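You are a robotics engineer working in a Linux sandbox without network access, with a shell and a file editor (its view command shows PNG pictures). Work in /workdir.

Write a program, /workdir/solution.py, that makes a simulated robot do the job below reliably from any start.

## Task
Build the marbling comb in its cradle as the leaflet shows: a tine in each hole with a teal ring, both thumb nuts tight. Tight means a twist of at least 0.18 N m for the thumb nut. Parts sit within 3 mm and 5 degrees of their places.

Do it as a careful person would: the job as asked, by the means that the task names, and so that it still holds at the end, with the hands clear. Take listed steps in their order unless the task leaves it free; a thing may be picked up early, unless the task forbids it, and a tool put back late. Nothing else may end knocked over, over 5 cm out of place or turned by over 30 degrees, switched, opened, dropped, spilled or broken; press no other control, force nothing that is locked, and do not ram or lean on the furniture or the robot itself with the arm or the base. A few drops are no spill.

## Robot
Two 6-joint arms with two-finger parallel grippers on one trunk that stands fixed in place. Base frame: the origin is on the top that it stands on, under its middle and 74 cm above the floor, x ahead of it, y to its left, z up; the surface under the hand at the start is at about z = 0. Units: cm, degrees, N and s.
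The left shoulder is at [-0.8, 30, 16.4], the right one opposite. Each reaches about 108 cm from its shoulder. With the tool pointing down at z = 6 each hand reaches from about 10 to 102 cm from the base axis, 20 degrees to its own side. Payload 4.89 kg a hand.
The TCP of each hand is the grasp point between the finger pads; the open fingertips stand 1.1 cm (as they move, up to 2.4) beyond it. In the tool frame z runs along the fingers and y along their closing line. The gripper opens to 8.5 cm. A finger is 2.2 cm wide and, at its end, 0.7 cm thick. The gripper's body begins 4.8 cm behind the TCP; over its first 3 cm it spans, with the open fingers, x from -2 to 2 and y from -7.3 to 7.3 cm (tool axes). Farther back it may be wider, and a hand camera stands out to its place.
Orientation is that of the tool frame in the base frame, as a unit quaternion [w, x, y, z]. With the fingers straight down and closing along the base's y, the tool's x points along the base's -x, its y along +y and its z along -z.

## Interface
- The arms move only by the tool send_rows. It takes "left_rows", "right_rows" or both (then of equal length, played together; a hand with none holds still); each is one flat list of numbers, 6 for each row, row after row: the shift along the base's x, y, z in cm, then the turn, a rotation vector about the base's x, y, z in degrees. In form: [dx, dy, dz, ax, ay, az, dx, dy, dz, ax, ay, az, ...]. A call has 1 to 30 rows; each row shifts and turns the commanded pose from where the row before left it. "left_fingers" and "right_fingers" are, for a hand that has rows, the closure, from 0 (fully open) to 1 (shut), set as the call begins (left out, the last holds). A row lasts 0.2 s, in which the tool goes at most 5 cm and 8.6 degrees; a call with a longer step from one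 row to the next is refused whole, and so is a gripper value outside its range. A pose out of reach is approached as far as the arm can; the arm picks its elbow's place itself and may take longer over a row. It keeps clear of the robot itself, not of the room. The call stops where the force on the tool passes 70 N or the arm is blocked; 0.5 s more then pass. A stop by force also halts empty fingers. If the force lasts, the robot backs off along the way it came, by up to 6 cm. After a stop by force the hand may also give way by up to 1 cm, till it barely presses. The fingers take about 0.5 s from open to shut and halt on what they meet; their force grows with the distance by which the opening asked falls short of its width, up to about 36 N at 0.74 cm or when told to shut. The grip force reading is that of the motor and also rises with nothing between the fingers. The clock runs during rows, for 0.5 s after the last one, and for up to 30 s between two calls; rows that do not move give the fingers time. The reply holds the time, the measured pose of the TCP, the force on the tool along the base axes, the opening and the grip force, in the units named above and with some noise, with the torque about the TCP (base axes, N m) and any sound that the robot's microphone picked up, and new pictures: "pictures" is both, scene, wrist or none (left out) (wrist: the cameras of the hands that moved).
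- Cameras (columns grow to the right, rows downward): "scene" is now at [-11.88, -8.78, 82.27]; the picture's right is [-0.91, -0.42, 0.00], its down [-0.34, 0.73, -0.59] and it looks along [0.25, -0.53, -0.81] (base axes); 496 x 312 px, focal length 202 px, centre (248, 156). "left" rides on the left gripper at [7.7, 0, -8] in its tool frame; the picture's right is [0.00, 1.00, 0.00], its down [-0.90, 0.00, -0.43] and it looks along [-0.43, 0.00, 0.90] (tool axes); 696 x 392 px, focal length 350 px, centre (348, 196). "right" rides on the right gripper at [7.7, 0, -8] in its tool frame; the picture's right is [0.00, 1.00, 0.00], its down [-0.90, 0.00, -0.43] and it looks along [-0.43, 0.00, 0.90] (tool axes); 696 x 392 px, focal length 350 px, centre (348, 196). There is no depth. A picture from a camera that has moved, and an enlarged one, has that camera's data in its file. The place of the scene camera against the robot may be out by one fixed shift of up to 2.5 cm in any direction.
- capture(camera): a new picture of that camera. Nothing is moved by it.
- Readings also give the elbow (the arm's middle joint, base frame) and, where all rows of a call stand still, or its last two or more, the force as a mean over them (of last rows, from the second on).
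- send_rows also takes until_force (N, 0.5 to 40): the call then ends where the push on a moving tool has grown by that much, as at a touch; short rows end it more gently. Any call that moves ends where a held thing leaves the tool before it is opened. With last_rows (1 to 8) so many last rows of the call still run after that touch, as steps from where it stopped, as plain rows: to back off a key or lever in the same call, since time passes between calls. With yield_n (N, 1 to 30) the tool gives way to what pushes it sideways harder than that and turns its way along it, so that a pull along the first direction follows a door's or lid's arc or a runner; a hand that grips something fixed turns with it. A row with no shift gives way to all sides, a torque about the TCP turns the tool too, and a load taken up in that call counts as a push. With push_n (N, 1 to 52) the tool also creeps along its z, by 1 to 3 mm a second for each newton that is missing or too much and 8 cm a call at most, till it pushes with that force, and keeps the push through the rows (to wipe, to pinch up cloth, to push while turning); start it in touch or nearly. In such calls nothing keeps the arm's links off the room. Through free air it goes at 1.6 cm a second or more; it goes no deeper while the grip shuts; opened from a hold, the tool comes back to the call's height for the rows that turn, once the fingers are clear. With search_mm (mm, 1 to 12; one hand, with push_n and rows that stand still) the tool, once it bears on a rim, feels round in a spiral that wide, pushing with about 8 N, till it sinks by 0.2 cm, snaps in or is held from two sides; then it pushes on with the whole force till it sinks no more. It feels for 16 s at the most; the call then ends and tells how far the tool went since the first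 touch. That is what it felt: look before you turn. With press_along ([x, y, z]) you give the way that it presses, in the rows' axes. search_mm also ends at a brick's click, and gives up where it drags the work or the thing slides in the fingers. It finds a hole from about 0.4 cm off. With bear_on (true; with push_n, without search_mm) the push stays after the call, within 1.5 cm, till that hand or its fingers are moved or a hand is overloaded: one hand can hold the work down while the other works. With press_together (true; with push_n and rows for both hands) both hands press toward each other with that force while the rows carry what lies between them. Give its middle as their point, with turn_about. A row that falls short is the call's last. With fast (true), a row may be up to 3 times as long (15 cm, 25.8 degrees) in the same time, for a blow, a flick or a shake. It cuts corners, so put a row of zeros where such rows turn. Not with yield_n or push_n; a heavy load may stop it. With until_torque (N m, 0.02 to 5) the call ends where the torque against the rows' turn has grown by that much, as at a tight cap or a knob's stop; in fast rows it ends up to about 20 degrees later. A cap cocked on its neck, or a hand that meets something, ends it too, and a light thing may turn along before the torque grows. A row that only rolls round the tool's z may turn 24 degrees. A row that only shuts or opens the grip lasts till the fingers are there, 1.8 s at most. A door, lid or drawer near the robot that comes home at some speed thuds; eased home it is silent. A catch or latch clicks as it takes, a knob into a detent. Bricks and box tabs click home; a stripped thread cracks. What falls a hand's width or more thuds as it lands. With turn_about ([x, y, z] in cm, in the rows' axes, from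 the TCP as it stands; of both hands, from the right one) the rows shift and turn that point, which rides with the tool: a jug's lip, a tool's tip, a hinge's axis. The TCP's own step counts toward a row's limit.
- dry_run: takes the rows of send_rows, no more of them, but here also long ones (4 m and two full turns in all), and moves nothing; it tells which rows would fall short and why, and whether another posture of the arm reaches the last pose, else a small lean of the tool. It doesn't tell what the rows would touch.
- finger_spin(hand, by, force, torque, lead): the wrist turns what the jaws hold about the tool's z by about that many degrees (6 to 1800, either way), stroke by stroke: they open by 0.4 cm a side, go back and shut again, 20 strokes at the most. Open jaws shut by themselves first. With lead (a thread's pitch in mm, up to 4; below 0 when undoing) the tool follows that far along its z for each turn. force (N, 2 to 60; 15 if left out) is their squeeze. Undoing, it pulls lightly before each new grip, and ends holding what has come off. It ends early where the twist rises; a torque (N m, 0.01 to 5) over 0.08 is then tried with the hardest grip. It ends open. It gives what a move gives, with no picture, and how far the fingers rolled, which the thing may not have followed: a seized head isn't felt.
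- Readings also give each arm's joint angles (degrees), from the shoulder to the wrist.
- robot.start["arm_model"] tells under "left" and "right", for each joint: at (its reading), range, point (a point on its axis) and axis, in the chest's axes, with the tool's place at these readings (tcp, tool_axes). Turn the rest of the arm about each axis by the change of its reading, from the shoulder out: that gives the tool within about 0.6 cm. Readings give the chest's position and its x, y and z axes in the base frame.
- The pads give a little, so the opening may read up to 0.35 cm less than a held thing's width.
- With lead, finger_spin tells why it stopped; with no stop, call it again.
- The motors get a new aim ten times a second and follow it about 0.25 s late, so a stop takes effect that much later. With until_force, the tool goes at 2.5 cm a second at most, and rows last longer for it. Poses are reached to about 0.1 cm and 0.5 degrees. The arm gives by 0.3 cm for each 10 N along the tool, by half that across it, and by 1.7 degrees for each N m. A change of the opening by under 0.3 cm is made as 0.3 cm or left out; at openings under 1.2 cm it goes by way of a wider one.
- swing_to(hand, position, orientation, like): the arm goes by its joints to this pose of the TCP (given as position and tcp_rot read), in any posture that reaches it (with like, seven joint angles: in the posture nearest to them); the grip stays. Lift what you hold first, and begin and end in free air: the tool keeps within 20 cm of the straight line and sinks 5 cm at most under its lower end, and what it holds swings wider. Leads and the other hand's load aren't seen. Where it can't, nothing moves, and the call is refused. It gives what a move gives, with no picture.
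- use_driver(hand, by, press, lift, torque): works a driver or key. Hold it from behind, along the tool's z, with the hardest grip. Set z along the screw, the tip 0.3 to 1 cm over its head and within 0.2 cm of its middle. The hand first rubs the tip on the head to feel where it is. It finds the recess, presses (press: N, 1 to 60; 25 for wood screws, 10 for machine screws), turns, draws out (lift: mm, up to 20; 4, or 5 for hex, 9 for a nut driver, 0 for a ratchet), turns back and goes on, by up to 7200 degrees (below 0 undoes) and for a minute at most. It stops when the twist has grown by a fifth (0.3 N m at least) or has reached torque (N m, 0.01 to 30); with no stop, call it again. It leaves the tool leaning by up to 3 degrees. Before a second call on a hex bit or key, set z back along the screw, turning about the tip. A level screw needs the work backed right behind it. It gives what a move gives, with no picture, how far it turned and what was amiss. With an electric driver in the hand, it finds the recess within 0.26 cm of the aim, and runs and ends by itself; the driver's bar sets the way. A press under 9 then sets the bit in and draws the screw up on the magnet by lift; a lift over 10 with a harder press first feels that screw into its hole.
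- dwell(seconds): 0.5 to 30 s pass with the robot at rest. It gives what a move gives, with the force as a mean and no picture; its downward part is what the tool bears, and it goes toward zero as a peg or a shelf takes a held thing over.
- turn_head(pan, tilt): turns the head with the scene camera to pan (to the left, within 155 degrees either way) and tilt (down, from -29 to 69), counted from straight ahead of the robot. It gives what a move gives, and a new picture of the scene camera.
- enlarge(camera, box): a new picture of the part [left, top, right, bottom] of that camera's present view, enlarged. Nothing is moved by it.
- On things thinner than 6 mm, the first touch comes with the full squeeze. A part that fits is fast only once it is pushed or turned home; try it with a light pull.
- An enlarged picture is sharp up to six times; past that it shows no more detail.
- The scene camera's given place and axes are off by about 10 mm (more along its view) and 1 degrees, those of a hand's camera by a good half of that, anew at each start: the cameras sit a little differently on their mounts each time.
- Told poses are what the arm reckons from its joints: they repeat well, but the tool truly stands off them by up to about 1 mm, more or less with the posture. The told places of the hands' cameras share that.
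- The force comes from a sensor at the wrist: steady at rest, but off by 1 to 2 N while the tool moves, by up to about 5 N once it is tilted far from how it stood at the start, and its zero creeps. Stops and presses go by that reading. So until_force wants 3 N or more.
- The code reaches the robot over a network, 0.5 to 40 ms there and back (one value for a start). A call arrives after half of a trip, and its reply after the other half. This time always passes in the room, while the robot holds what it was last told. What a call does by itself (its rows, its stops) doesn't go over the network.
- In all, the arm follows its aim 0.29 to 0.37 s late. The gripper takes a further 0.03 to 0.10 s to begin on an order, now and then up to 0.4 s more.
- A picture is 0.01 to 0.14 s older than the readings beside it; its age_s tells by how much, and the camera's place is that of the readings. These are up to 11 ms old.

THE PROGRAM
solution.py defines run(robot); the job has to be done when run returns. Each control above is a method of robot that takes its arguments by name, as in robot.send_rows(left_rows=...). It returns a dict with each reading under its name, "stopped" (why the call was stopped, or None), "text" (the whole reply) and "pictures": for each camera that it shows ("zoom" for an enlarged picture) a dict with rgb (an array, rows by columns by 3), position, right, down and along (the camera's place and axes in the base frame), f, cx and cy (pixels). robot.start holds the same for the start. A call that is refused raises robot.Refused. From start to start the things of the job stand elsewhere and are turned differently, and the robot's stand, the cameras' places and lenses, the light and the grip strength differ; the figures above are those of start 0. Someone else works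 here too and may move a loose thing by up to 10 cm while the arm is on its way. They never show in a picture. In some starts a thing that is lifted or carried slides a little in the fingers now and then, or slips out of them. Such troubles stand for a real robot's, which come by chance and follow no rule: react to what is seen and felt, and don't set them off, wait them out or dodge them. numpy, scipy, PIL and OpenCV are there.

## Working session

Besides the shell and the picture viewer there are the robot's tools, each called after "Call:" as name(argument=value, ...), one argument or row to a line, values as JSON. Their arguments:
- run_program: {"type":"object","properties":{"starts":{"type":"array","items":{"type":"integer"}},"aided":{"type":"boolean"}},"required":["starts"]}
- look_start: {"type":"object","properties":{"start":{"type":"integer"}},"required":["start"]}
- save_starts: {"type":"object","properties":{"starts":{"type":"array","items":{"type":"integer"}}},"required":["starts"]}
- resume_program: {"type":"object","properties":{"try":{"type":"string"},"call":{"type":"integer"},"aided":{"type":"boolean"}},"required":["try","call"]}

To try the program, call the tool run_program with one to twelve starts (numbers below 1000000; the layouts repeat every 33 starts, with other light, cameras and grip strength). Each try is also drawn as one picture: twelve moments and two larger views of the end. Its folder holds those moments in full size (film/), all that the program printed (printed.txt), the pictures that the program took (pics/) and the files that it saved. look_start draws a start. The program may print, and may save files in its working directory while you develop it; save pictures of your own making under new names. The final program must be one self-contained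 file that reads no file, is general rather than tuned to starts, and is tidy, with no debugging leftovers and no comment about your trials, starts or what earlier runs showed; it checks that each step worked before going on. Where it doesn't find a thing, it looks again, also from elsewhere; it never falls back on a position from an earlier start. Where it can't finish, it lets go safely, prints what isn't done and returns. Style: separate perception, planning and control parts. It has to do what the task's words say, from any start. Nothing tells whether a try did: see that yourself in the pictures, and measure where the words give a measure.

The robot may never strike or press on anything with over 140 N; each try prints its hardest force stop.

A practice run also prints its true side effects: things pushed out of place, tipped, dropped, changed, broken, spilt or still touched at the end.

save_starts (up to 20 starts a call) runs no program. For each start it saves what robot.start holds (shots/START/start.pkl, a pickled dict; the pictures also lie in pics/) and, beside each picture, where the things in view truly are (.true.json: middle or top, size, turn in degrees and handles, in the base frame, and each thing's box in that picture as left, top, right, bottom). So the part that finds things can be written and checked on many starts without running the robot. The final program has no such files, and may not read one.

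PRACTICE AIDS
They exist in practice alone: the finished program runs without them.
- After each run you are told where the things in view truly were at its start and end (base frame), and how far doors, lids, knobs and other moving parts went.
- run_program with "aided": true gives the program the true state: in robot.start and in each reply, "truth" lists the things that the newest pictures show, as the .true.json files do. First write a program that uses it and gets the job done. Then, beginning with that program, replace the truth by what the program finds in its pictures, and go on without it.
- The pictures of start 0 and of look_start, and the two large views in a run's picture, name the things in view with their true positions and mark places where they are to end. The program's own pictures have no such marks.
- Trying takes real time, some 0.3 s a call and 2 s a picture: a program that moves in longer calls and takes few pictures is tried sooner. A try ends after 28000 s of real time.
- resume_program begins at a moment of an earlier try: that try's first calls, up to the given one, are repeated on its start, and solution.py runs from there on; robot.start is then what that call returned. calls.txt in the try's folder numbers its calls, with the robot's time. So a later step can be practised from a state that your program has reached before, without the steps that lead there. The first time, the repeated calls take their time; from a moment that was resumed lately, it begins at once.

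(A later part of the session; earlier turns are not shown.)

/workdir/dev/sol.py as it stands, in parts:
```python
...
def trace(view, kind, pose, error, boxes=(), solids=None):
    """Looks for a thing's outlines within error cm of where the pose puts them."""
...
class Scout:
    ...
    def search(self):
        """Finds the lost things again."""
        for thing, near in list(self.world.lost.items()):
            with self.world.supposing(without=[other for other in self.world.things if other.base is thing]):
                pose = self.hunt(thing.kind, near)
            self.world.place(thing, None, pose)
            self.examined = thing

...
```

```bash
cd /workdir/runs; for r in 056_*; do echo "== $r"; grep -h "wound\|holds\|steps" $r/trace.txt | sed 's/\[2\..*//' | tr -s ' ' | cut -c1-130 | tail -8; done
```

```text
== 056_start420
## steps [0.2 0.16 0.09 0.04 0.29 0.3 ] 
## holds [ 0. 0.01 -0.28 -0.24]
## steps [ 0.19 0.19 0.09 -0.01 0.36 0.33] 
## steps [0.22 0.23 0.15 0.07 0.11 0.28] 
## wound [0.23 0.25 0.33 0.4 0.38] 
## holds [ 0. -0.07 -0.02 -0.13 -0.36]
## steps [0.2 0.12 0.02 0.24 0.32 0.29] 
## steps [0.24 0.12 0.05 0.11 0.41 0.3 ] 
== 056_start421
## steps [0.04 0.06 0.05 0.08 0.13 0.18] 
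## steps [0.18 0.22 0.29 0.27 0.38 0.27] 
## wound [0.38 0.44] 
## holds [ 0. -0.23 -0.27]
## wound [0.28 0.43 0.34] 
## wound [0.3 0.3 0.46] 
## holds [ 0. -0.19 -0.16]
## wound [ 0.02 -0.07 0.37 0.38 0.42] 
== 056_start422
## holds [ 0. -0.28 -0.26]
## steps [-0.09 0.35 0.32 0.28 0.23 0.12] 
## steps [ 0.01 -0.18 0.34 0.35 0.34 0.23] 
## steps [0.33 0.3 0.28 0.3 0.3 0.37] 
## steps [0.31 0.23 0.2 0.18 0.07 0.09] 
## holds [ 0. -0.26 -0.18]
## steps [0.3 0.25 0.15 0.16 0.06 0.16] 
## steps [0.37 0.29 0.29 0.24 0.21 0.12] 
== 056_start423
## holds [ 0. -0.07 -0.08 0.02 -0.16 -0.26]
## steps [0.03 0.05 0.01 0.24 0.2 0.21] 
## steps [ 0.15 0.04 -0.05 0.25 0.18 0.21] 
## steps [0.23 0.28 0.24 0.3 0.23 0.23] 
## steps [0.16 0.08 0.02 0.19 0.31 0.21] 
## holds [ 0. -0.03 0.02 -0.18 -0.3 ]
## steps [0.19 0.09 0.03 0.22 0.28 0.22] 
## steps [ 0.18 0.13 0.08 -0.02 0.37 0.27] 
== 056_start424
## wound [0.17 0.01 0.26 0.62 0.48] 
## holds not [ 0. -0.07 -0.06 -0.08 -0.07 -0.06 -0.05 -0.07 -0.04 -0.13 -0.06]
## steps [0.09 0.09 0.07 0.14 0.1 0.17] 
## wound [0.17 0.01 0.29 0.61 0.49] 
## steps [ 0.06 -0.14 0.31 0.43 0.28 0.25] 
## wound [ 0.25 0.07 -0.03 0.54 0.39 0.31] 
## holds [ 0. -0.14 -0.05 0.07 -0.21 -0.39]
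## wound [ 0.23 0.06 -0.05 0.45 0.44 0.36] 
== 056_start425
## holds [ 0. -0.13 -0.15 -0.08 -0.07 -0.02 0.01 -0.19 -0.2 ]
## steps [-0.04 0.23 0.21 0.18 0.16 0.1 ] 
## steps [-0. 0.12 0.28 0.19 0.19 0.12] 
## steps [ 0.22 0.15 0.11 -0.01 0.28 0.34] 
## steps [ 0.25 0.17 0. -0.05 0.3 0.28] 
## holds [ 0. 0.06 -0.13 -0.23]
## steps [ 0.21 0.18 0.06 -0.02 0.36 0.34] 
## steps [0.21 0.18 0.1 0.02 0.26 0.3 ] 
== 056_start426
## steps [0.14 0.17 0.17 0.17 0.15 0.13] 
## steps [0.15 0.17 0.25 0.26 0.16 0.2 ] 
## steps [0.26 0.31 0.26 0.24 0.3 0.23] 
## steps [0.27 0.25 0.25 0.29 0.29 0.3 ] 
## steps [ 0.3 0.26 0.17 0.04 -0.13 0.28] 
## steps [ 0.38 0.32 0.28 0.25 0.14 -0. ] 
## holds [ 0. -0.29 -0.24]
## wound [0.33 0.31 0.45] 
== 056_start427
## wound [0.42 0.32 0.41] 
## steps [ 0.21 0.21 0.18 0.15 0.07 -0.05] 
## steps [0.25 0.24 0.29 0.28 0.33 0.27] 
## steps [0.3 0.26 0.21 0.17 0.05 0.15] 
## steps [0.32 0.36 0.28 0.26 0.19 0.04] 
## holds [ 0. -0.25 -0.23]
## steps [0.3 0.31 0.35 0.26 0.19 0.07] 
## steps [-0.04 0.35 0.33 0.3 0.3 0.2 ] 
== 056_start428
## holds [ 0. -0.33]
## wound [0.4 0.41 0.39] 
## steps [0.24 0.24 0.32 0.31 0.29 0.27] 
## steps [ 0.27 0.24 0.18 0.08 -0.06 0.33] 
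## steps [0.27 0.16 0.19 0.16 0.02 0.18] 
## holds [ 0. -0.28 -0.25]
## steps [ 0.25 0.22 0.18 0.12 -0.05 0.36] 
## steps [0.26 0.23 0.14 0.15 0.05 0.1 ] 
== 056_start429
## holds [ 0. 0.06 -0.05 -0.12 -0.14 -0.23]
## steps [ 0.1 0.09 0.26 0.27 -0.02] 
## steps [0.01 0.06 0.21 0.25 0.23] 
## steps [0.24 0.23 0.24 0.31 0.33 0.38] 
## wound [0.42] 
## holds [ 0. -0.38]
## steps [0.42 0.27 0.26 0.17 0.13 0.03] 
## steps [0.19 0.34 0.28 0.21 0.15 0.04] 
== 056_start443
## steps [0.26 0.42 0.26 0.01 0.18] 
## steps [0.06 0.3 0.32 0. 0.1 ] 
## steps [0.18 0.22 0.25 0.36 0.31 0.24] 
## steps [ 0.22 0.21 0.15 0.1 -0.01 0.17] 
## steps [ 0.23 0.18 0.06 0.02 -0.06 -0.14] 
## holds [ 0. -0.22 -0.21]
## steps [ 0.2 0.18 0.14 0.06 -0.06 0.28] 
## steps [ 0.24 0.14 0.07 0. -0.08 -0.13] 
== 056_start452
## holds not [ 0. 0.03 -0. -0.06 -0.05 -0.11 -0.06 -0.1 -0.05 -0.09 -0.07]
## steps [0.07 0.1 0.11 0.1 0.5 0.39] 
## wound [0.28] 
## steps [ 0.2 0.09 -0.08 0.33 0.33 0.31] 
## steps [0.19 0.07 0. 0.29 0.22 0.3 ] 
## holds [ 0. -0.07 0.01 0.02 -0.26 -0.36]
## steps [ 0.2 0.07 -0.05 0.34 0.33 0.23] 
## steps [ 0.2 0.12 -0.03 0.31 0.39 0.3 ] 
```

View /workdir/runs/056_start421/film.png

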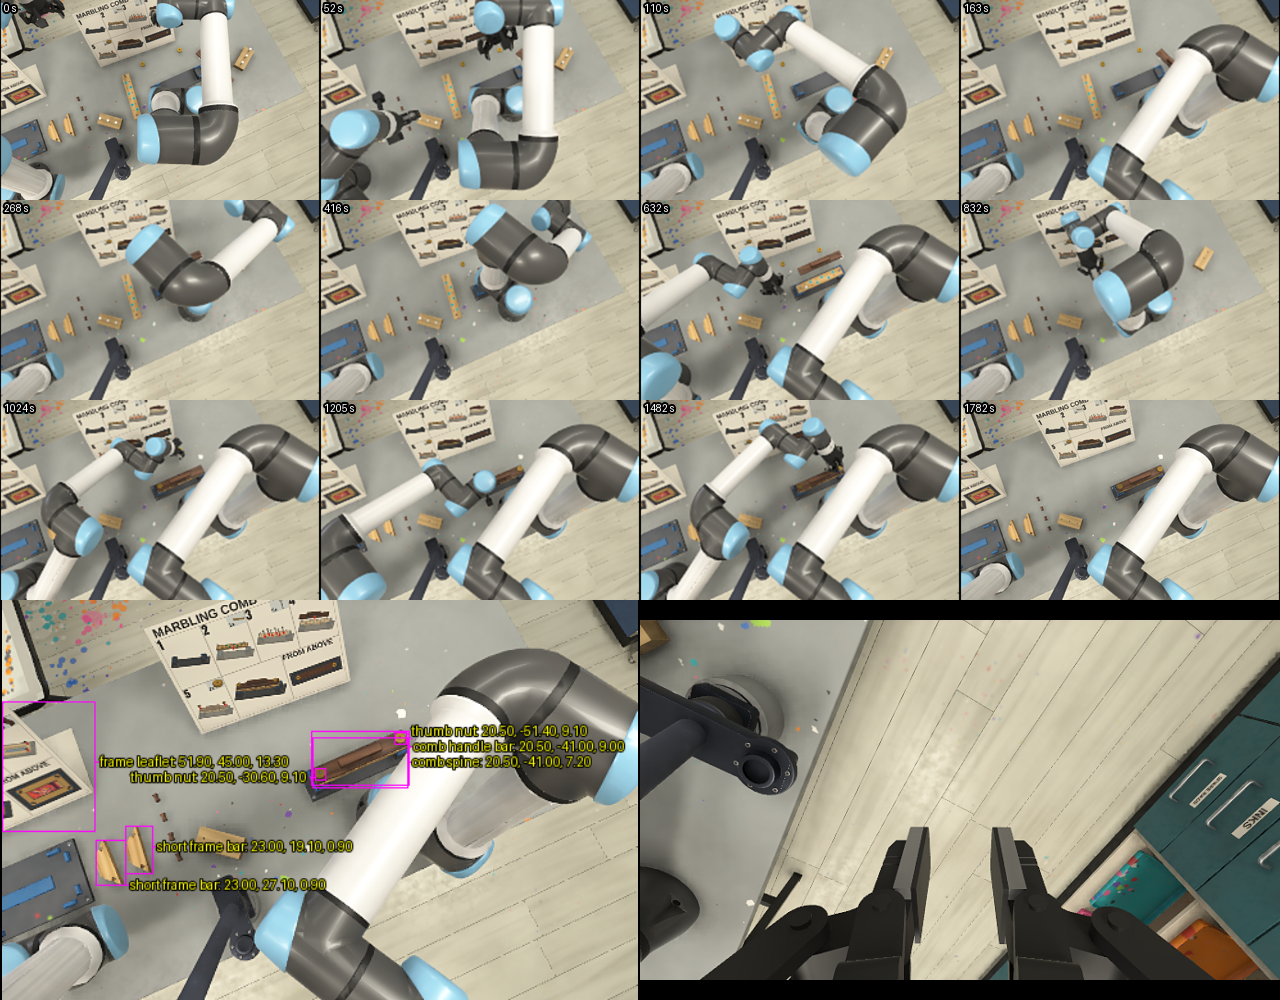

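```bash
cd /workdir/runs; for r in 056_*; do echo "$r: $(grep -h "screw\|holds" $r/trace.txt | sed -E 's/^## +//; s/\[.*//; s/^[0-9]+ screw ([a-z]+) ([0-9.]+).*/|\1:\2/' | tr '\n' ' ')"; done; echo; for r in 0[345]*_start*; do [ -f $r/trace.txt ] && n=$(grep -c "holds not" $r/trace.txt) && [ $n -gt 0 ] && echo $r $n; done; sed -n 1,60p 056_start421/trace.txt | cut -c1-170
```

```text
056_start420: |left:180.0 |left:45.0 holds  |left:180.0 holds  
056_start421: |left:180.0 |left:45.0 holds  |left:180.0 holds  
056_start422: |left:180.0 |left:45.0 holds  |left:180.0 holds  
056_start423: |left:180.0 |left:45.0 holds  |left:180.0 holds  
056_start424: |left:180.0 |left:45.0 holds  |left:180.0 holds not  |left:45.0 |left:180.0 holds not  |left:45.0 |left:180.0 holds not  |left:45.0 holds  
056_start425: |left:180.0 |left:45.0 holds  |left:180.0 holds not  |left:45.0 |left:180.0 holds  |left:45.0 holds  
056_start426: |left:180.0 |left:45.0 holds  |left:180.0 holds  
056_start427: |left:135.0 |right:45.0 holds  |left:135.0 holds  
056_start428: |left:180.0 |left:45.0 holds  |left:180.0 holds  
056_start429: |left:180.0 |right:37.5 holds  |left:180.0 holds  
056_start443: |left:135.0 |right:45.0 holds  |left:135.0 holds  
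056_start452: |right:180.0 |left:180.0 holds  |right:180.0 holds not  |left:180.0 |right:180.0 holds not  |left:180.0 |right:180.0 holds not  |left:180.0 holds  

056_start424 3
056_start425 1
056_start452 3
1 0.0 capture
2 0.0 capture
3 0.0 dry_run
4 7.5 send_rows r n22 d[-1.72 16.37 7.52 15.73 0.73 149.31]  p[39.17 -27.62 34.03] F[0.7 0.4 0.5] T[-0.05 0.08 0.02] o8.53 g0.1 
5 7.5 capture
6 7.5 dry_run
7 11.6 send_rows r n8 d[-9.28 3.46 4.56 -4.94 -17.33 29.64]  p[29.89 -24.18 38.52] F[0.5 -0.7 0.3] T[0.1 0.1 0.01] o8.53 g0.1 
8 11.6 capture
9 11.6 dry_run
10 15.4 send_rows r n8 d[14.94 -3.65 1.55 -4.59 -18.14 -29.32]  p[44.82 -27.78 40.12] F[-0.8 -1.8 0.5] T[0.22 -0.03 0.16] o8.53 g0.0 
11 15.4 capture
12 15.4 dry_run
13 19.7 send_rows r n9 d[-11.17 21.59 -6.17 16.95 31.58 1.47]  p[33.62 -6.19 33.92] F[0.6 -0.1 0.3] T[0.04 0.06 0.0] o8.53 g0.0 
14 19.7 capture
15 19.7 dry_run
16 26.7 send_rows r n24 d[-10.06 -77.51 4.67 -13.87 -3.81 -90.67]  p[23.6 -83.72 38.63] F[0.6 0.3 0.7] T[-0.02 0.08 0.0] o8.53 g0.1 
17 26.7 capture
18 26.7 dry_run
19 31.5 send_rows l n14 d[-47.79 9.62 4.84 1.92 7.16 -30.0]  p[8.31 8.49 38.57] F[0.3 0.1 -0.3] T[-0.03 0.05 0.01] o8.53 g0.0 
20 31.5 capture
21 31.5 dry_run
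22 36.0 send_rows r n11 d[-8.14 11.71 0.82 -8.99 18.52 -59.05]  p[15.43 -71.99 39.47] F[1.6 0.9 1.1] T[-0.09 0.1 0.07] o8.53 g0.0 
23 36.0 capture
24 36.0 dry_run
25 39.2 send_rows l n7 d[16.28 2.35 0.87 8.89 15.51 0.37]  p[24.6 10.77 39.43] F[0.8 1.5 -1.1] T[-0.16 0.21 0.1] o8.53 g0.1 
26 39.2 capture
27 39.2 dry_run
28 43.9 send_rows l n14 d[-4.96 -2.98 0.02 0.96 -3.74 -89.8]  p[19.61 7.84 39.51] F[0.8 -0.5 -0.7] T[0.08 0.09 0.09] o8.53 g0.0 
29 43.9 capture
30 43.9 dry_run
31 48.1 send_rows l n11 d[-6.72 -7.84 -0.92 -11.54 16.67 -59.16]  p[12.92 -0.03 38.56] F[-0.4 -0.1 0.5] T[-0.01 -0.04 -0.02] o8.53 g0.0 
32 48.1 capture
33 48.1 dry_run
34 52.4 send_rows r n11 d[8.71 31.3 -7.45 0.59 0.1 0.02]  p[24.18 -40.64 31.96] F[0.8 1.0 0.9] T[-0.09 0.01 0.08] o8.53 g0.0 
35 52.4 capture
36 52.4 dry_run
37 56.1 send_rows l n8 d[17.32 12.39 0.02 0.13 -0.05 -0.22]  p[30.23 12.36 38.61] F[0.3 -0.4 0.1] T[0.03 0.02 -0.01] o8.53 g0.1 
38 56.1 capture
39 56.1 dry_run
40 61.9 send_rows l n18 d[-13.23 7.0 -0.02 3.03 4.31 119.79]  p[16.98 19.39 38.59] F[0.8 0.1 -0.3] T[-0.02 0.11 0.0] o8.53 g0.3 
41 61.9 capture
42 61.9 dry_run
43 67.7 send_rows l n18 d[-6.07 -25.52 -4.64 1.25 -27.0 117.9]  p[10.91 -6.13 33.93] F[-0.1 -0.1 0.0] T[0.01 -0.01 0.01] o8.53 g0.1 
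44 67.7 capture
45 67.7 dry_run
46 72.1 send_rows l n11 d[14.63 9.9 4.66 -18.77 -0.0 59.71]  p[25.55 3.78 38.65] F[-0.9 -0.2 0.2] T[0.04 -0.13 -0.02] o8.53 g0.1 
47 72.1 capture
48 72.1 dry_run
49 76.2 send_rows l n10 d[20.83 24.24 -2.23 18.6 5.1 -29.08]  p[46.38 28.02 36.42] F[-0.2 -0.2 -0.2] T[0.0 -0.02 0.01] o8.53 g0.1 
50 76.2 capture
## A step failed, as not all parts were found.
51 76.2 capture
52 76.2 capture
53 76.2 dry_run
54 81.8 send_rows r n8 d[0.11 12.21 6.63 4.39 -17.42 29.89]  p[24.31 -28.42 38.65] F[0.7 -0.3 0.5] T[0.05 0.08 0.0] o8.53 g0.0 
55 81.8 capture
56 81.8 dry_run
57 88.5 send_rows l n22 d[-18.81 -16.3 2.17 -8.27 24.59 -148.28]  p[27.55 11.65 38.58] F[0.3 0.4 -0.3] T[-0.04 0.06 0.02] o8.53 g0.0 
58 88.5 capture
59 88.5 dry_run
```

```bash
cd /workdir/dev; cat parts/45_stock.py; cat final.py
```

```text
def spot(view, kind, freedom=ON_TABLE):
    """Fits of the things of that kind that a picture shows standing on the table."""
    error = np.clip(kind.size / 5, 0.6, 1.2 + kind.size / 30)
    fits = [fit([view], kind, guess, error, freedom) for guess, _ in Painting(view, kind, ()).proposals()]
    return sorted([f for f in fits if f.worth > 0], key=lambda f: -f.worth)


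def same_place(kind, one, other, distance):
    turned = (yaw_of(one) - yaw_of(other) + kind.period / 2) % kind.period - kind.period / 2 if kind.period else 0
    axis = [(0, 0, 0), kind.middle(np.eye(4))]
    return norm(carry(one, axis) - carry(other, axis)).max() < distance and abs(turned) < 4 * distance


def in_conflict(kind, pose, view, things):
    """Whether what a picture shows at that pose lies in one of the things, or is drawn on the leaflet."""
    middle = kind.middle(pose)
    return any(box.distance(middle) < 0.3 or (thing.kind is LEAFLET and box.blocks(origin(view.pose), middle))
               for thing in things for box in thing.boxes())


class Stock:
    """Gathers what a number of pictures show into one list of things, and finds the cameras' mounts from them."""

    def __init__(self):
        self.views, self.sightings, self.evidence = [], {kind: [] for kind in WANTED}, {}

    def add(self, view):
        self.views.append(view)
        for kind, sightings in self.sightings.items():
            sightings += spot(view, kind, UNCALIBRATED)

    def is_new(self, sighting):
        """Whether it shows none of the things so far; close to its like, that takes a picture that shows both."""
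        kind, view = sighting.kind, sighting.traces[0].view
        return not in_conflict(kind, sighting.pose, view, self.evidence) and all(
            any(f is not sighting and f.traces[0].view is view for f in fits) for thing, fits in self.evidence.items()
            if thing.kind is kind and same_place(kind, thing.pose, sighting.pose, 6))

    def things(self):
        """For each kind as many things as are wanted, the best attested ones."""
        self.evidence = {}
        for kind, count in WANTED.items():
            for _ in range(count):
                free = [f for f in self.sightings[kind] if self.is_new(f)]
                groups = [[f] + [g for g in free if g is not f and same_place(kind, f.pose, g.pose, 2.8)]
                          for f in sorted(free, key=lambda f: -f.worth)]
                best = max(groups, key=lambda group: sum(f.worth for f in group), default=[])
                if sum(f.worth for f in best) > LEAST_WORTH:
                    pose = best[0].pose
                    self.evidence[Thing(kind, flat(*origin(pose)[:2], yaw_of(pose) * (kind.period > 0)))] = best
        return list(self.evidence)

    def hints(self):
        """Points of things that are still wanted and that some picture hints at."""
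        lacking = [kind for kind, count in WANTED.items() if sum(t.kind is kind for t in self.evidence) < count]
        hints = [(f.worth, carry(f.pose, kind.marks[0].points)) for kind in lacking for f in self.sightings[kind]
                 if self.is_new(f)]
        return [points for _, points in sorted(hints, key=lambda hint: -hint[0])]

    def bare_table(self):
        """Points among the job's things, 1 cm apart, at which the pictures show nothing else."""
        boxes = [thing.boxes()[0] for thing in self.evidence if thing.kind is not LEAFLET]
        corners = np.concatenate([carry(box.pose, oblong(*2 * box.half[:2], 0))[:, :2] for box in boxes])
        cells = dots(*(np.arange(np.floor(axis.min()) - 3, axis.max() + 4) for axis in corners.T), 0)
        sides = ConvexHull(corners).equations
        cells = cells[(cells[:, :2] @ sides[:, :2].T + sides[:, 2]).max(1) < 3]
        bare = np.min([box.distance(cells) for box in boxes], 0) < 1.5
        for view in self.views:
            table = view.paint("grey") * (np.abs(view.light) < 0.35)
            bare |= view.sees(cells) & (view.sample(table, view.project(cells)) > 0.5)
        return cells[bare]

    def calibrate(self, mounts):
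        """Adjusts the mounts and the things till all sightings agree; gives each hand's remaining doubt in cm."""
        things = [thing for thing in self.evidence if thing.kind is not LEAFLET]
        starts = [thing.pose for thing in things]
        seen = [(k, f.traces[0], SIDES.index(f.traces[0].view.side), turn(z=180 * np.round(
            (yaw_of(f.pose) - yaw_of(thing.pose)) / 180) if thing.kind.period else yaw_of(f.pose)))
                for k, thing in enumerate(things) for f in self.evidence[thing]]

        def unpack(x):
            moves = x[12:].reshape(-1, 3) * ON_TABLE[[0, 1, 5]] * [[1, 1, t.kind.period > 0] for t in things]
            return x[:12].reshape(2, 6) * MOUNT_ERROR, starts @ flat(*moves.T)

        x = np.zeros(12 + 3 * len(things))
        for noise in (8.0, 2.5, 0.7):
            def misfits(x):
                offsets, poses = unpack(x)
                return np.concatenate([t.misfit(poses[k] @ turned, offsets[side])[t.found] / noise
                                       for k, t, side, turned in seen])

            x, spread = robust_solve(misfits, x)
        offsets, poses = unpack(x)
        for side, offset in zip(SIDES, offsets):
            mounts[side][:] = offset
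        for thing, pose in zip(things, poses):
            thing.put(pose)
        return dict(zip(SIDES, norm((np.sqrt(np.diag(spread))[:12].reshape(2, 6) * MOUNT_ERROR)[:, :3])))


import re,subprocess,ast
subprocess.run(['sh','/workdir/dev/build.sh'])
out=[]
for line in open('/workdir/dev/sol.py').read().split('\n'):
    s=line.strip()
    if s.startswith('print("   ') or re.match(r'print\(f"\{(self\.)?body\.state\[.time.\]',s): continue
    out.append(line)
text='\n'.join(out).rstrip('\n')+'\n'
text=re.sub(r'\n+(def |class |@dataclass|@cache|# ====.*\n# \w.*\n# ====)',lambda m:'\n\n\n'+m.group(1),text)
text=re.sub(r'(@dataclass(\(eq=False\))?|@cache)\n\n\n',r'\1\n',text)
ast.parse(text)
open('/workdir/solution.py','w').write(text)
print(len(text.split('\n')),'lines; longest',max(map(len,text.split('\n'))))
print([l.strip() for l in text.split('\n') if 'print(' in l])
```

```bash
cd /workdir/runs; for r in 056_start424 056_start452 056_start425; do echo "=== $r"; grep -h "screw\|holds\|steps\|wound\|##    nut" $r/trace.txt | tr -s ' ' | cut -c1-200; done
```

```text
=== 056_start424
## 682 screw left 180.0 2.0
## nut 1.0 [ 0.06 0.04 0.07 -0.08 -0.04 0. ]
## 889 screw left 45.0 8.0
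## nut 0.99 [ 0.06 0.05 0.07 -0.03 0.01 0. ]
## steps [ 0.05 0.05 0.06 0.07 0.01 -0.01] [2.41, 2.41, 2.41, 2.41, 2.41, 2.41, 2.41]
## steps [0.03 0.09 0.01 0.16 0.15 0.21] [2.41, 2.41, 2.41, 2.41, 2.41, 2.41, 2.41]
## wound [0.26 0.33 0.35 0.55] [2.45, 2.45, 2.45, 2.45, 2.45]
## holds [ 0. -0.17 -0.08 0.02 -0.09 -0.26]
## wound [0.19 0.1 0.23 0.52 0.41] [2.59, 2.56, 2.52, 2.41, 2.45, 2.48]
## 1303 screw left 180.0 2.0
## nut 0.97 [ 0.1 -0. 0.08 -0.09 -0.03 0. ]
## steps [0.07 0.06 0.08 0.06 0.1 0.11] [2.56, 2.56, 2.56, 2.56, 2.56, 2.56, 2.56]
## steps [0.1 0.05 0.1 0.07 0.1 0.08] [2.56, 2.56, 2.56, 2.56, 2.56, 2.56, 2.56]
## steps [0.08 0.13 0.06 0.09 0.11 0.08] [2.56, 2.56, 2.56, 2.56, 2.56, 2.56, 2.56]
## steps [0.1 0.09 0.09 0.1 0.13 0.12] [2.56, 2.56, 2.56, 2.56, 2.56, 2.56, 2.56]
## steps [0.1 0.11 0.13 0.11 0.49 0.3 ] [2.56, 2.56, 2.56, 2.56, 2.56, 2.56, 2.59]
## wound [0.19 0.04 0.34 0.61 0.46] [2.59, 2.56, 2.52, 2.41, 2.48, 2.56]
## holds not [ 0. -0.08 -0.11 -0.11 -0.07 -0.05 -0.05 -0.07 -0.05 -0.07 -0.06]
## steps [0.09 0.12 0.13 0.11 0.11 0.12] [2.59, 2.59, 2.59, 2.59, 2.59, 2.59, 2.59]
## wound [0.19 0.05 0.35 0.62 0.48] [2.59, 2.56, 2.48, 2.41, 2.48, 2.56]
## 1445 screw left 45.0 8.0
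## nut 0.95 [-0.04 0.07 0.09 -0. -0.02 0. ]
## 1470 screw left 180.0 2.0
## nut 0.99 [ 0.01 0.07 0.05 -0.08 -0. -0. ]
## wound [0.16 0.02 0.33 0.61 0.49] [2.59, 2.56, 2.48, 2.41, 2.48, 2.56]
## holds not [ 0. -0.1 -0.05 -0.04 -0.05 -0.03 -0.06 -0.03 -0.06 -0.06 -0.12]
## steps [0.1 0.09 0.13 0.09 0.12 0.11] [2.59, 2.59, 2.59, 2.59, 2.59, 2.59, 2.59]
## wound [0.17 0. 0.32 0.6 0.52] [2.59, 2.56, 2.48, 2.41, 2.48, 2.56]
## 1546 screw left 45.0 8.0
## nut 0.95 [-0.06 0.08 0.07 -0. -0.01 0. ]
## 1571 screw left 180.0 2.0
## nut 0.99 [-0.02 0.09 0.06 -0.08 -0. -0. ]
## wound [0.17 0.01 0.26 0.62 0.48] [2.59, 2.56, 2.48, 2.41, 2.48, 2.56]
## holds not [ 0. -0.07 -0.06 -0.08 -0.07 -0.06 -0.05 -0.07 -0.04 -0.13 -0.06]
## steps [0.09 0.09 0.07 0.14 0.1 0.17] [2.59, 2.59, 2.59, 2.59, 2.59, 2.59, 2.59]
## wound [0.17 0.01 0.29 0.61 0.49] [2.59, 2.56, 2.52, 2.41, 2.48, 2.56]
## 1648 screw left 45.0 8.0
## nut 0.95 [-0.02 0.05 0.07 0. -0.03 0. ]
## steps [ 0.06 -0.14 0.31 0.43 0.28 0.25] [2.59, 2.56, 2.48, 2.41, 2.48, 2.56, 2.59]
## wound [ 0.25 0.07 -0.03 0.54 0.39 0.31] [2.59, 2.56, 2.52, 2.41, 2.45, 2.52, 2.56]
## holds [ 0. -0.14 -0.05 0.07 -0.21 -0.39]
## wound [ 0.23 0.06 -0.05 0.45 0.44 0.36] [2.59, 2.59, 2.52, 2.45, 2.45, 2.52, 2.56]
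=== 056_start452
## 474 screw right 180.0 2.0
## nut 1.0 [ 0.02 -0.02 0.09 0.04 -0.01 -0. ]
## 691 screw left 180.0 2.0
## nut 1.0 [-0.01 0.15 0.05 -0.04 -0.02 0. ]
## steps [0.04 0.03 0.05 0.04 0.08 0.12] [2.53, 2.53, 2.53, 2.53, 2.53, 2.53, 2.53]
## steps [0.16 0.18 0.23 0.22 0.18 0.14] [2.53, 2.53, 2.53, 2.53, 2.55, 2.6, 2.55]
## steps [0.04 0.12 0.29 0.31 0.32 0.17] [2.55, 2.53, 2.39, 2.44, 2.48, 2.55, 2.6]
## steps [ 0.17 0.05 -0.05 0.33 0.3 0.25] [2.6, 2.6, 2.53, 2.44, 2.44, 2.53, 2.55]
## holds [ 0. 0.02 0.04 0.12 -0.13 -0.31]
## steps [ 0.13 0.07 -0.1 0.36 0.28 0.23] [2.6, 2.6, 2.53, 2.44, 2.44, 2.53, 2.55]
## steps [ 0.2 0.13 -0.09 0.19 0.37 0.27] [2.55, 2.6, 2.55, 2.48, 2.39, 2.48, 2.55]
## 1009 screw right 180.0 2.0
## nut 0.98 [ 0.02 -0.05 0.1 0.06 -0.01 0. ]
## steps [0.05 0.07 0.08 0.06 0.07 0.05] [2.39, 2.39, 2.39, 2.39, 2.39, 2.39, 2.39]
## steps [0.05 0.08 0.07 0.06 0.08 0.08] [2.39, 2.39, 2.39, 2.39, 2.39, 2.39, 2.39]
## steps [0.06 0.11 0.09 0.1 0.1 0.1 ] [2.39, 2.39, 2.39, 2.39, 2.39, 2.39, 2.39]
## steps [0.08 0.1 0.1 0.08 0.09 0.12] [2.39, 2.39, 2.39, 2.39, 2.39, 2.39, 2.39]
## steps [0.11 0.1 0.11 0.12 0.35 0.4 ] [2.44, 2.44, 2.44, 2.44, 2.44, 2.44, 2.53]
## wound [0.32] [2.53, 2.55]
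## holds not [ 0. 0.03 -0.06 -0.07 -0.06 -0.09 -0.1 -0.07 -0.07 -0.07 -0.11]
## steps [0.09 0.09 0.09 0.11 0.45 0.39] [2.39, 2.39, 2.39, 2.39, 2.39, 2.39, 2.53]
## wound [0.29] [2.53, 2.55]
## 1148 screw left 180.0 2.0
## nut 0.99 [-0.04 0.12 0.12 -0.09 -0.05 0. ]
## 1181 screw right 180.0 2.0
## nut 0.98 [-0.02 0.03 0.11 0.05 -0. 0. ]
## steps [ 0.31 0.18 0.07 -0.07 0.44 0.4 ] [2.53, 2.55, 2.6, 2.55, 2.48, 2.39, 2.53]
## wound [0.29] [2.53, 2.55]
## holds not [ 0. 0.01 -0.14 -0.06 -0.07 -0.09 -0.08 -0.08 -0.09 -0.05 -0.1 ]
## steps [0.11 0.13 0.09 0.1 0.44 0.38] [2.39, 2.39, 2.39, 2.39, 2.39, 2.39, 2.53]
## wound [0.31] [2.53, 2.55]
## 1269 screw left 180.0 2.0
## nut 0.98 [-0.01 0.19 0.06 -0.09 -0.04 0. ]
## 1302 screw right 180.0 2.0
## nut 0.99 [-0.04 0.02 0.09 0.05 -0. -0. ]
## steps [ 0.31 0.2 0.09 -0.06 0.45 0.41] [2.53, 2.55, 2.6, 2.55, 2.48, 2.39, 2.53]
## wound [0.29] [2.53, 2.55]
## holds not [ 0. 0.03 -0. -0.06 -0.05 -0.11 -0.06 -0.1 -0.05 -0.09 -0.07]
## steps [0.07 0.1 0.11 0.1 0.5 0.39] [2.39, 2.39, 2.39, 2.39, 2.39, 2.39, 2.53]
## wound [0.28] [2.53, 2.55]
## 1389 screw left 180.0 2.0
## nut 0.97 [ 0. 0.14 0.06 -0.09 -0.04 0. ]
## steps [ 0.2 0.09 -0.08 0.33 0.33 0.31] [2.6, 2.6, 2.55, 2.48, 2.44, 2.53, 2.55]
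## steps [0.19 0.07 0. 0.29 0.22 0.3 ] [2.55, 2.6, 2.55, 2.48, 2.39, 2.53, 2.55]
## holds [ 0. -0.07 0.01 0.02 -0.26 -0.36]
## steps [ 0.2 0.07 -0.05 0.34 0.33 0.23] [2.6, 2.6, 2.55, 2.48, 2.44, 2.53, 2.55]
## steps [ 0.2 0.12 -0.03 0.31 0.39 0.3 ] [2.55, 2.6, 2.55, 2.48, 2.39, 2.53, 2.55]
=== 056_start425
## 658 screw left 180.0 2.0
## nut 0.96 [-0.06 0.01 0.03 -0.05 0.04 -0. ]
## 875 screw left 45.0 7.9
## nut 0.99 [-0.03 0.1 0.06 -0.04 -0.01 0. ]
## steps [0.03 0.02 0.07 0.04 0.04 0.08] [2.4, 2.4, 2.4, 2.4, 2.4, 2.4, 2.4]
## steps [0.05 0.01 0.03 0.03 0.05 0.1 ] [2.4, 2.4, 2.4, 2.4, 2.4, 2.4, 2.4]
## steps [0.11 0.07 0.1 0.13 0.11 0.14] [2.4, 2.4, 2.4, 2.4, 2.4, 2.4, 2.4]
## steps [0.18 0.2 0.23 0.22 0.26 0.18] [2.43, 2.43, 2.43, 2.43, 2.43, 2.53, 2.56]
## steps [0.2 0.12 0.05 0.17 0.32 0.23] [2.56, 2.59, 2.56, 2.53, 2.4, 2.48, 2.53]
## holds [ 0. 0.03 -0.01 -0.14 -0.17]
## steps [0.21 0.14 0.02 0.19 0.29 0.23] [2.56, 2.59, 2.56, 2.48, 2.4, 2.48, 2.53]
## steps [0.18 0.16 0.13 0.02 0.23 0.24] [2.56, 2.59, 2.59, 2.56, 2.48, 2.4, 2.48]
## 1351 screw left 180.0 2.0
## nut 0.97 [-0.01 0.02 0.01 -0.05 0.03 0. ]
## steps [0.16 0.19 0.25 0.24 0.2 0.22] [2.4, 2.4, 2.4, 2.43, 2.43, 2.48, 2.56]
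## steps [ 0.12 0.12 0.07 -0.04 0.22 0.22] [2.56, 2.59, 2.59, 2.56, 2.48, 2.4, 2.48]
## steps [ 0.18 0.13 0.11 0.04 -0.06 0.28] [2.53, 2.56, 2.59, 2.59, 2.53, 2.43, 2.43]
## steps [0.15 0.2 0.14 0.1 0.02 0.16] [2.43, 2.53, 2.56, 2.59, 2.56, 2.53, 2.4]
## steps [ 0.23 0.21 0.18 0.12 0.05 -0.06] [2.4, 2.48, 2.56, 2.59, 2.59, 2.56, 2.43]
## steps [0.25 0.21 0.19 0.15 0.11 0.01] [2.43, 2.43, 2.53, 2.56, 2.59, 2.56, 2.48]
## holds not [ 0. -0.15 -0.12 -0.16 -0.13 -0.13 -0.1 -0.08 -0.03 -0.02 -0.1 ]
## steps [ 0.21 0.18 0.15 0.09 0.05 -0.06] [2.4, 2.48, 2.56, 2.59, 2.59, 2.53, 2.43]
## steps [ 0.23 0.21 0.18 0.14 0.08 -0.01] [2.43, 2.43, 2.53, 2.56, 2.59, 2.56, 2.48]
## steps [0.22 0.27 0.19 0.17 0.08 0.01] [2.48, 2.4, 2.48, 2.56, 2.59, 2.59, 2.53]
## 1514 screw left 45.0 7.9
## nut 0.96 [-0.02 0.06 0.06 -0. -0.02 0. ]
## 1540 screw left 180.0 2.0
## nut 0.99 [-0.08 0.01 0.06 -0.05 0.03 -0. ]
## steps [0.09 0.18 0.22 0.16 0.13 0.07] [2.53, 2.43, 2.48, 2.53, 2.59, 2.59, 2.56]
## steps [-0.06 0.26 0.23 0.21 0.18 0.08] [2.56, 2.48, 2.4, 2.53, 2.56, 2.59, 2.56]
## steps [0.02 0.15 0.24 0.19 0.15 0.12] [2.56, 2.53, 2.4, 2.48, 2.56, 2.59, 2.59]
## holds [ 0. -0.13 -0.15 -0.08 -0.07 -0.02 0.01 -0.19 -0.2 ]
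## steps [-0.04 0.23 0.21 0.18 0.16 0.1 ] [2.56, 2.48, 2.4, 2.53, 2.56, 2.59, 2.56]
## steps [-0. 0.12 0.28 0.19 0.19 0.12] [2.56, 2.53, 2.4, 2.48, 2.56, 2.59, 2.59]
## 1647 screw left 45.0 7.9
## nut 0.96 [-0.01 0.07 0.01 0.02 -0.05 0. ]
## steps [ 0.22 0.15 0.11 -0.01 0.28 0.34] [2.53, 2.56, 2.59, 2.56, 2.48, 2.4, 2.53]
## steps [ 0.25 0.17 0. -0.05 0.3 0.28] [2.53, 2.56, 2.59, 2.56, 2.48, 2.4, 2.53]
## holds [ 0. 0.06 -0.13 -0.23]
## steps [ 0.21 0.18 0.06 -0.02 0.36 0.34] [2.53, 2.56, 2.59, 2.56, 2.48, 2.4, 2.53]
## steps [0.21 0.18 0.1 0.02 0.26 0.3 ] [2.53, 2.56, 2.59, 2.56, 2.48, 2.4, 2.53]
```

```bash
cd /workdir/runs; cat > /workdir/dev/t62.py <<'E'
import glob,re,sys,numpy as np
for r in sorted(glob.glob('/workdir/runs/*_start*')):
    try: L=[l for l in open(r+'/trace.txt') if l.startswith('##')]
    except OSError: continue
    if not any('wound' in l or 'steps [' in l for l in L): continue
    print(r.split('/')[-1]); cur=None; out=[]
    for l in L:
        if ' screw ' in l: cur=[' '.join(l.split()[3:5]),[],[],False]; out.append(cur)
        elif cur and re.search(r'(steps|wound) \[',l) and not cur[3]:
            a=re.findall(r'\[([^\]]*)\]',l); tw=np.array(a[0].split(),float); op=np.array(a[1].split(','),float) if len(a)>1 else np.zeros(len(tw)+1)
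            cur[1]+=list(tw)
            if np.ptp(op)>0.09 or 'wound' in l: cur[3]=True
        elif cur and 'holds' in l: cur[2].append('NOT' if 'not' in l else 'ok')
    for c in out:
        if c[1]: print('   %-11s %-4s n=%2d '%(c[0],''.join(c[2]),len(c[1])),' '.join('%2d'%round(100*t) for t in c[1][-40:]))
E
python3 /workdir/dev/t62.py | cut -c1-170
```

```text
029_start4Traceback (most recent call last):
  File "/workdir/dev/t62.py", line 10, in <module>
    a=re.findall(r'\[([^\]]*)\]',l); tw=np.array(a[0].split(),float); op=np.array(a[1].split(','),float) if len(a)>1 else np.zeros(len(tw)+1)
                                                                         ~~~~~~~~^^^^^^^^^^^^^^^^^^^^^^^
ValueError: could not convert string to float: ' 0.2 -1.5  0.1'
```

```bash
cd /workdir/runs; sed -i "s/op=np.array(a\[1\].split(','),float) if len(a)>1 else/op=np.array(a[1].split(','),float) if len(a)>1 and ',' in a[1] else/" /workdir/dev/t62.py; python3 /workdir/dev/t62.py | cut -c1-170
```

```text
029_start4
   left 210.0       n=136   0  3  3  3  6  4  5  7  5  6  6  6  7  5  9  8  0  4  2  2  1  6  1  6  6 -2  7  4  4  7  3  6  0  0  3  5  1  4  2 53
   left 210.0       n= 2   0 41
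   left 210.0       n= 2   0 37
030_start0
   left 210.0       n=162  36  0 -9  8 28  0 -8  4 26  0 -13  2 28  0 -2 -1 25 25 22 37  0  6 -2 -13 25 33  0  9  2 -8 24 33  0  8  3 -11 16 24 25 38
   right 37.5       n=122  11 17 17 18 11 10 -2 13  4 -2  0 25 18 21 17 22 14 13 20 10  5 18 17 18  5 10  0 10  9  8 11 21  7 22 17 11 10 20  0 53
   left 210.0       n= 4   0 -11 21 38
030_start2
   left 210.0       n=235  -7 -25 13 32  0 14 20 12 11  3 -8 -14 20 32  0 27  0 24 25 20 16 11  0 -6 -13 28  0 28  0 28  0 36  0 38  0 35  0 35  0 33
   left 210.0       n=16   0 30 31 28 29 23 21 17 11  5 -1 -16 12 40  0 35
   left 45.0        n=100   0 11 10  6 19 15 11 16  9 16 12 13 17 15 15 13  9  8  0 17 17 14 18 22 20 23 18 15 22 25 25 18 15 20 21 23 26 17 16 59
   left 210.0       n= 2   0 47
030_start23
   right 210.0      n=124  15 19 26 21 21 19 26 23 23 20 24 28 26 27 28 32 32 32 40  0 21 25 24 23 19 18 15 13  6 -4 -7 24 26 25 25 34  0 35  0 42
   left 210.0       n=138  23 18 33 19 23 17 28 11 25 35 29 41  0 29 16 24 22 26 21 17 25 11 28 13 21 17 18  9 19 18 24  8 15 14 10  5 -10 -9 17 45
   right 210.0      n= 2   0 45
030_start4
   left 210.0       n=146   0 -1 25 39  0 -8 13 29  0 -9 19 16 27  0 -4 16 27  0 -6 15 25 22 33  0  2 -4 23 25 34  0  9  5  7 33  0 10  1  0 25 37
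   right 60.0       n=103  10  9 18  7  0 13  6 10  9  0 -3  6  8  6  2  8  8  5 11 12  7  1  8 11  3  5  0  0 13  6 -4 11  8  3  8 17 10 27 33 48
   left 210.0       n= 6   0 -7 -10 -4 30 44
030_start5Traceback (most recent call last):
  File "/workdir/dev/t62.py", line 10, in <module>
    a=re.findall(r'\[([^\]]*)\]',l); tw=np.array(a[0].split(),float); op=np.array(a[1].split(','),float) if len(a)>1 and ',' in a[1] else np.zeros(len(tw)+1)
                                                 ~^^^
IndexError: list index out of range
```

```bash
cd /workdir/runs; sed -i "s#glob.glob('/workdir/runs/\*_start\*')#glob.glob('/workdir/runs/'+sys.argv[1]+'_start*')#; s/re.search(r'(steps|wound) \\\\\[',l)/re.search(r'(steps|wound) \\\\[.*\\\\]',l)/" /workdir/dev/t62.py; python3 /workdir/dev/t62.py '03[2-9]' 2>&1| cut -c1-170;  python3 /workdir/dev/t62.py '0[45]?' 2>&1| cut -c1-170
```

```text
036_start109
   left 45.0   ok   n=31   1  2  3 -2 10  5  5  6  2  6  5  9  3  0 10  6 10 10  9  5  3 15 18 16 13 21 27 24 28 46 36
   left 180.0  ok   n= 6  11 -6 21 23 24 32
036_start111
   left 45.0   ok   n=36   2  0  1  3  2 -1  4  0  6  6  2  4 -2  0 -1  3  0  1  5  1  7  3  7  8 11  9 14 27 19 28 29 25 22 19  5 -9
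   left 180.0  ok   n= 6  24 27 32 23 23 17
044_start344
   right 45.0  ok   n=36   2  8  7  4 11 11  4  4  4  4  5  6  4 10  7  2 10  7  6  8  9  8 16 17 16 12 25 25 25 23  7 13 27  9  0 16
   left 135.0  ok   n= 6  17 26 21 19 21 21
056_start420
   left 45.0   ok   n=42   2  2  6  4  1  1  3  3  5  3  0  0  1  4  6  5  1  5  1  2  5  7  4  3  6  8  6  7  3  6  9  6  7 11 -6  8 12 11 18 21
   left 180.0  ok   n= 5  23 25 33 40 38
056_start421
   left 45.0   ok   n=32   6  1  5  3  7  4  3  0  6  0  8  9  0  6 -3  4 -1  3  4  6  5  8 13 18 18 22 29 27 38 27 38 44
   left 180.0  ok   n= 3  30 30 46
056_start422
   left 45.0   ok   n=18   2 -3  1  2  2  7  1  2  1 -2  1 -1  0  3 -1 -2  5  2
   left 180.0  ok   n= 6  33 30 28 30 30 37
056_start423
   left 45.0   ok   n=36   3  4  5  7  7  2  1  3  4  4  2  9  4  6  4  3  4  6  2  2  6  4  2  3  1  6 10 10 13 21 21 19 18 26 17 12
   left 180.0  ok   n= 6  23 28 24 30 23 23
056_start424
   left 45.0   ok   n=16   5  5  6  7  1 -1  3  9  1 16 15 21 26 33 35 55
   left 180.0  NOT  n=35   7  6  8  6 10 11 10  5 10  7 10  8  8 13  6  9 11  8 10  9  9 10 13 12 10 11 13 11 49 30 19  4 34 61 46
   left 180.0  NOT  n= 5  16  2 33 61 49
   left 180.0  NOT  n= 5  17  1 26 62 48
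   left 45.0   ok   n= 6   6 -14 31 43 28 25
056_start425
   left 45.0   ok   n=24   3  2  7  4  4  8  5  1  3  3  5 10 11  7 10 13 11 14 18 20 23 22 26 18
   left 180.0  NOT  n= 6  16 19 25 24 20 22
   left 180.0  ok   n= 6   9 18 22 16 13  7
   left 45.0   ok   n= 6  22 15 11 -1 28 34
056_start426
   left 45.0   ok   n=24   4  7  0  6  4  7  4  9  3  7  6  7  5  6 14 15 20 24 21 24 27 37 39 36
   left 180.0  ok   n= 6   6 -12  9 13 13 12
056_start427
   right 45.0  ok   n=29   9  7  4  5  6  4  3  5 14 11  9  7 14  6  7 10 13 16 17 13 28 25 29 31 37 27 27 17 23
   left 135.0  ok   n= 6  21 21 18 15  7 -5
056_start428
   left 45.0   ok   n=36   5 10  4 10  5 10 -2 -2  4  1  1  3 -1  5  5 -3  5  6  4  3  9  8  5 15 17 17 17 24 29 40 34 26 22 28  9 -4
   left 180.0  ok   n=12  24 24 32 31 29 27 27 24 18  8 -6 33
056_start429
   right 37.5  ok   n=20   2  1  8  0  6  4 12  2  5  3  4 -2  0  1 10  2  9  6 11 17
   left 180.0  ok   n= 7  24 23 24 31 33 38 42
056_start443
   right 45.0  ok   n=34   9  0  6  7  7 -1  1  8  7  6  3  6  2 11 11  7  4  2  5 10  8  6  4  7 12 19 21 22 24 28 23 21 17 19
   left 135.0  ok   n=12  18 22 25 36 31 24 22 21 15 10 -1 17
056_start452
   left 180.0  ok   n=18   4  3  5  4  8 12 16 18 23 22 18 14  4 12 29 31 32 17
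   right 180.0 NOT  n=31   5  7  8  6  7  5  5  8  7  6  8  8  6 11  9 10 10 10  8 10 10  8  9 12 11 10 11 12 35 40 32
   right 180.0 NOT  n= 6  31 18  7 -7 44 40
   right 180.0 NOT  n= 6  31 20  9 -6 45 41
   left 180.0  ok   n= 6  20  9 -8 33 33 31
```

```bash
cd /workdir; f=$(ls shots/*/pics/*.true.json | head -1); head -c 900 $f; echo; ls dev/*.py | tr '\n' ' '; echo; cat dev/hook.py; ls -d runs/02[6-9]* runs/03[0-5]* | tr '\n' ' '
```

```text
{"time_s": 0.0, "things": [{"name": "comb spine", "centre": [26.2, -26.3, 2.4], "size": [24.0, 4.0, 4.8], "yaw": 168.0, "tilt": 0, "foot_top_z": [0.0, 4.8]}, {"name": "comb tine", "centre": [33.4, -75.9, 3.3], "size": [1.2, 1.2, 5.8], "yaw": -83.0, "tilt": 1, "foot_top_z": [0.4, 6.2]}, {"name": "comb tine", "centre": [33.9, -79.9, 3.3], "size": [1.2, 1.2, 5.8], "yaw": -83.0, "tilt": 1, "foot_top_z": [0.4, 6.2]}, {"name": "comb handle bar", "centre": [21.6, -65.6, 1.8], "size": [24.0, 4.0, 3.6], "yaw": -2.0, "tilt": 0, "foot_top_z": [0.0, 3.6]}, {"name": "thumb nut", "centre": [35.7, -46.0, 0.7], "size": [2.6, 2.6, 1.4], "yaw": -63.0, "tilt": 0, "foot_top_z": [0.0, 1.4]}, {"name": "comb leaflet", "centre": [55.9, -42.9, 13.3], "size": [42.0, 19.3, 26.5], "yaw": -84.0, "tilt": 0, "foot_top_z": [0.0, 26.5], "box": [0, 0, 198, 244]}, {"name": "tine holder", "centre": [34.0, -79.9, 1.4], "siz
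dev/capfit.py dev/capfit2.py dev/devhook.py dev/e1.py dev/e2.py dev/e3.py dev/e4.py dev/e5.py dev/e6.py dev/e60.py dev/e61.py dev/e62.py dev/e63.py dev/e64.py dev/e65.py dev/e66.py dev/e7.py dev/e70.py dev/e71.py dev/e72.py dev/e73.py dev/e74.py dev/ed.py dev/exp_nuts.py dev/exp_tw.py dev/final.py dev/hook.py dev/kin0.py dev/meas1.py dev/meas2.py dev/pics.py dev/plib.py dev/probe_an.py dev/rec.py dev/replay.py dev/scat.py dev/show.py dev/sol.py dev/t.py dev/t1.py dev/t10.py dev/t11.py dev/t12.py dev/t13.py dev/t14.py dev/t15.py dev/t16.py dev/t17.py dev/t18.py dev/t19.py dev/t2.py dev/t20.py dev/t21.py dev/t22.py dev/t3.py dev/t30.py dev/t31.py dev/t32.py dev/t33.py dev/t34.py dev/t35.py dev/t36.py dev/t37.py dev/t38.py dev/t39.py dev/t4.py dev/t40.py dev/t41.py dev/t42.py dev/t43.py dev/t44.py dev/t45.py dev/t46.py dev/t47.py dev/t5.py dev/t50.py dev/t51.py dev/t52.py dev/t53.py dev/t54.py dev/t55.py dev/t56.py dev/t57.py dev/t58.py dev/t59.py dev/t6.py dev/t60.py dev/t61.py dev/t62.py dev/t7.py dev/t8.py dev/t9.py dev/t_kin.py dev/vis0.py dev/x_drop.py dev/x_resume.py dev/x_slip.py dev/xb.py 


_run = run
def run(robot):
    import sys, traceback, pickle, time, builtins, os, json
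    sys.path.insert(0, '/workdir/dev')
    from rec import Rec
    import devhook
    np.set_printoptions(suppress=True, linewidth=200, precision=2)
    robot = Rec(robot)
    def dev_print(*a):
        line = ' '.join(map(str, a))
        robot.out.write('## ' + line + '\n')
        if not line.startswith('   ') and not line[:1].isdigit():
            builtins.print(f"[{robot.n}] {line}")
    G = _run.__globals__
    G['print'] = dev_print
    try:
        devhook.install(G, robot, OPTIONS)
        _run(robot)
    except devhook.Stop as stop:
        dev_print('STOP', stop)
    except Exception:
        dev_print(traceback.format_exc()[-900:])
    dev_print('END', robot.state['time'], 'cpu', round(time.process_time()))
    robot.save()
runs/026_start7 runs/027_start7 runs/028_start7 runs/029_start0 runs/029_start2 runs/029_start23 runs/029_start4 runs/029_start5 runs/029_start9 runs/030_start0 runs/030_start2 runs/030_start23 runs/030_start4 runs/030_start5 runs/030_start9 runs/031_start4 runs/032_start4 runs/033_start23 runs/034_start23 runs/035_start33 runs/035_start42 runs/035_start49 runs/035_start60 
```

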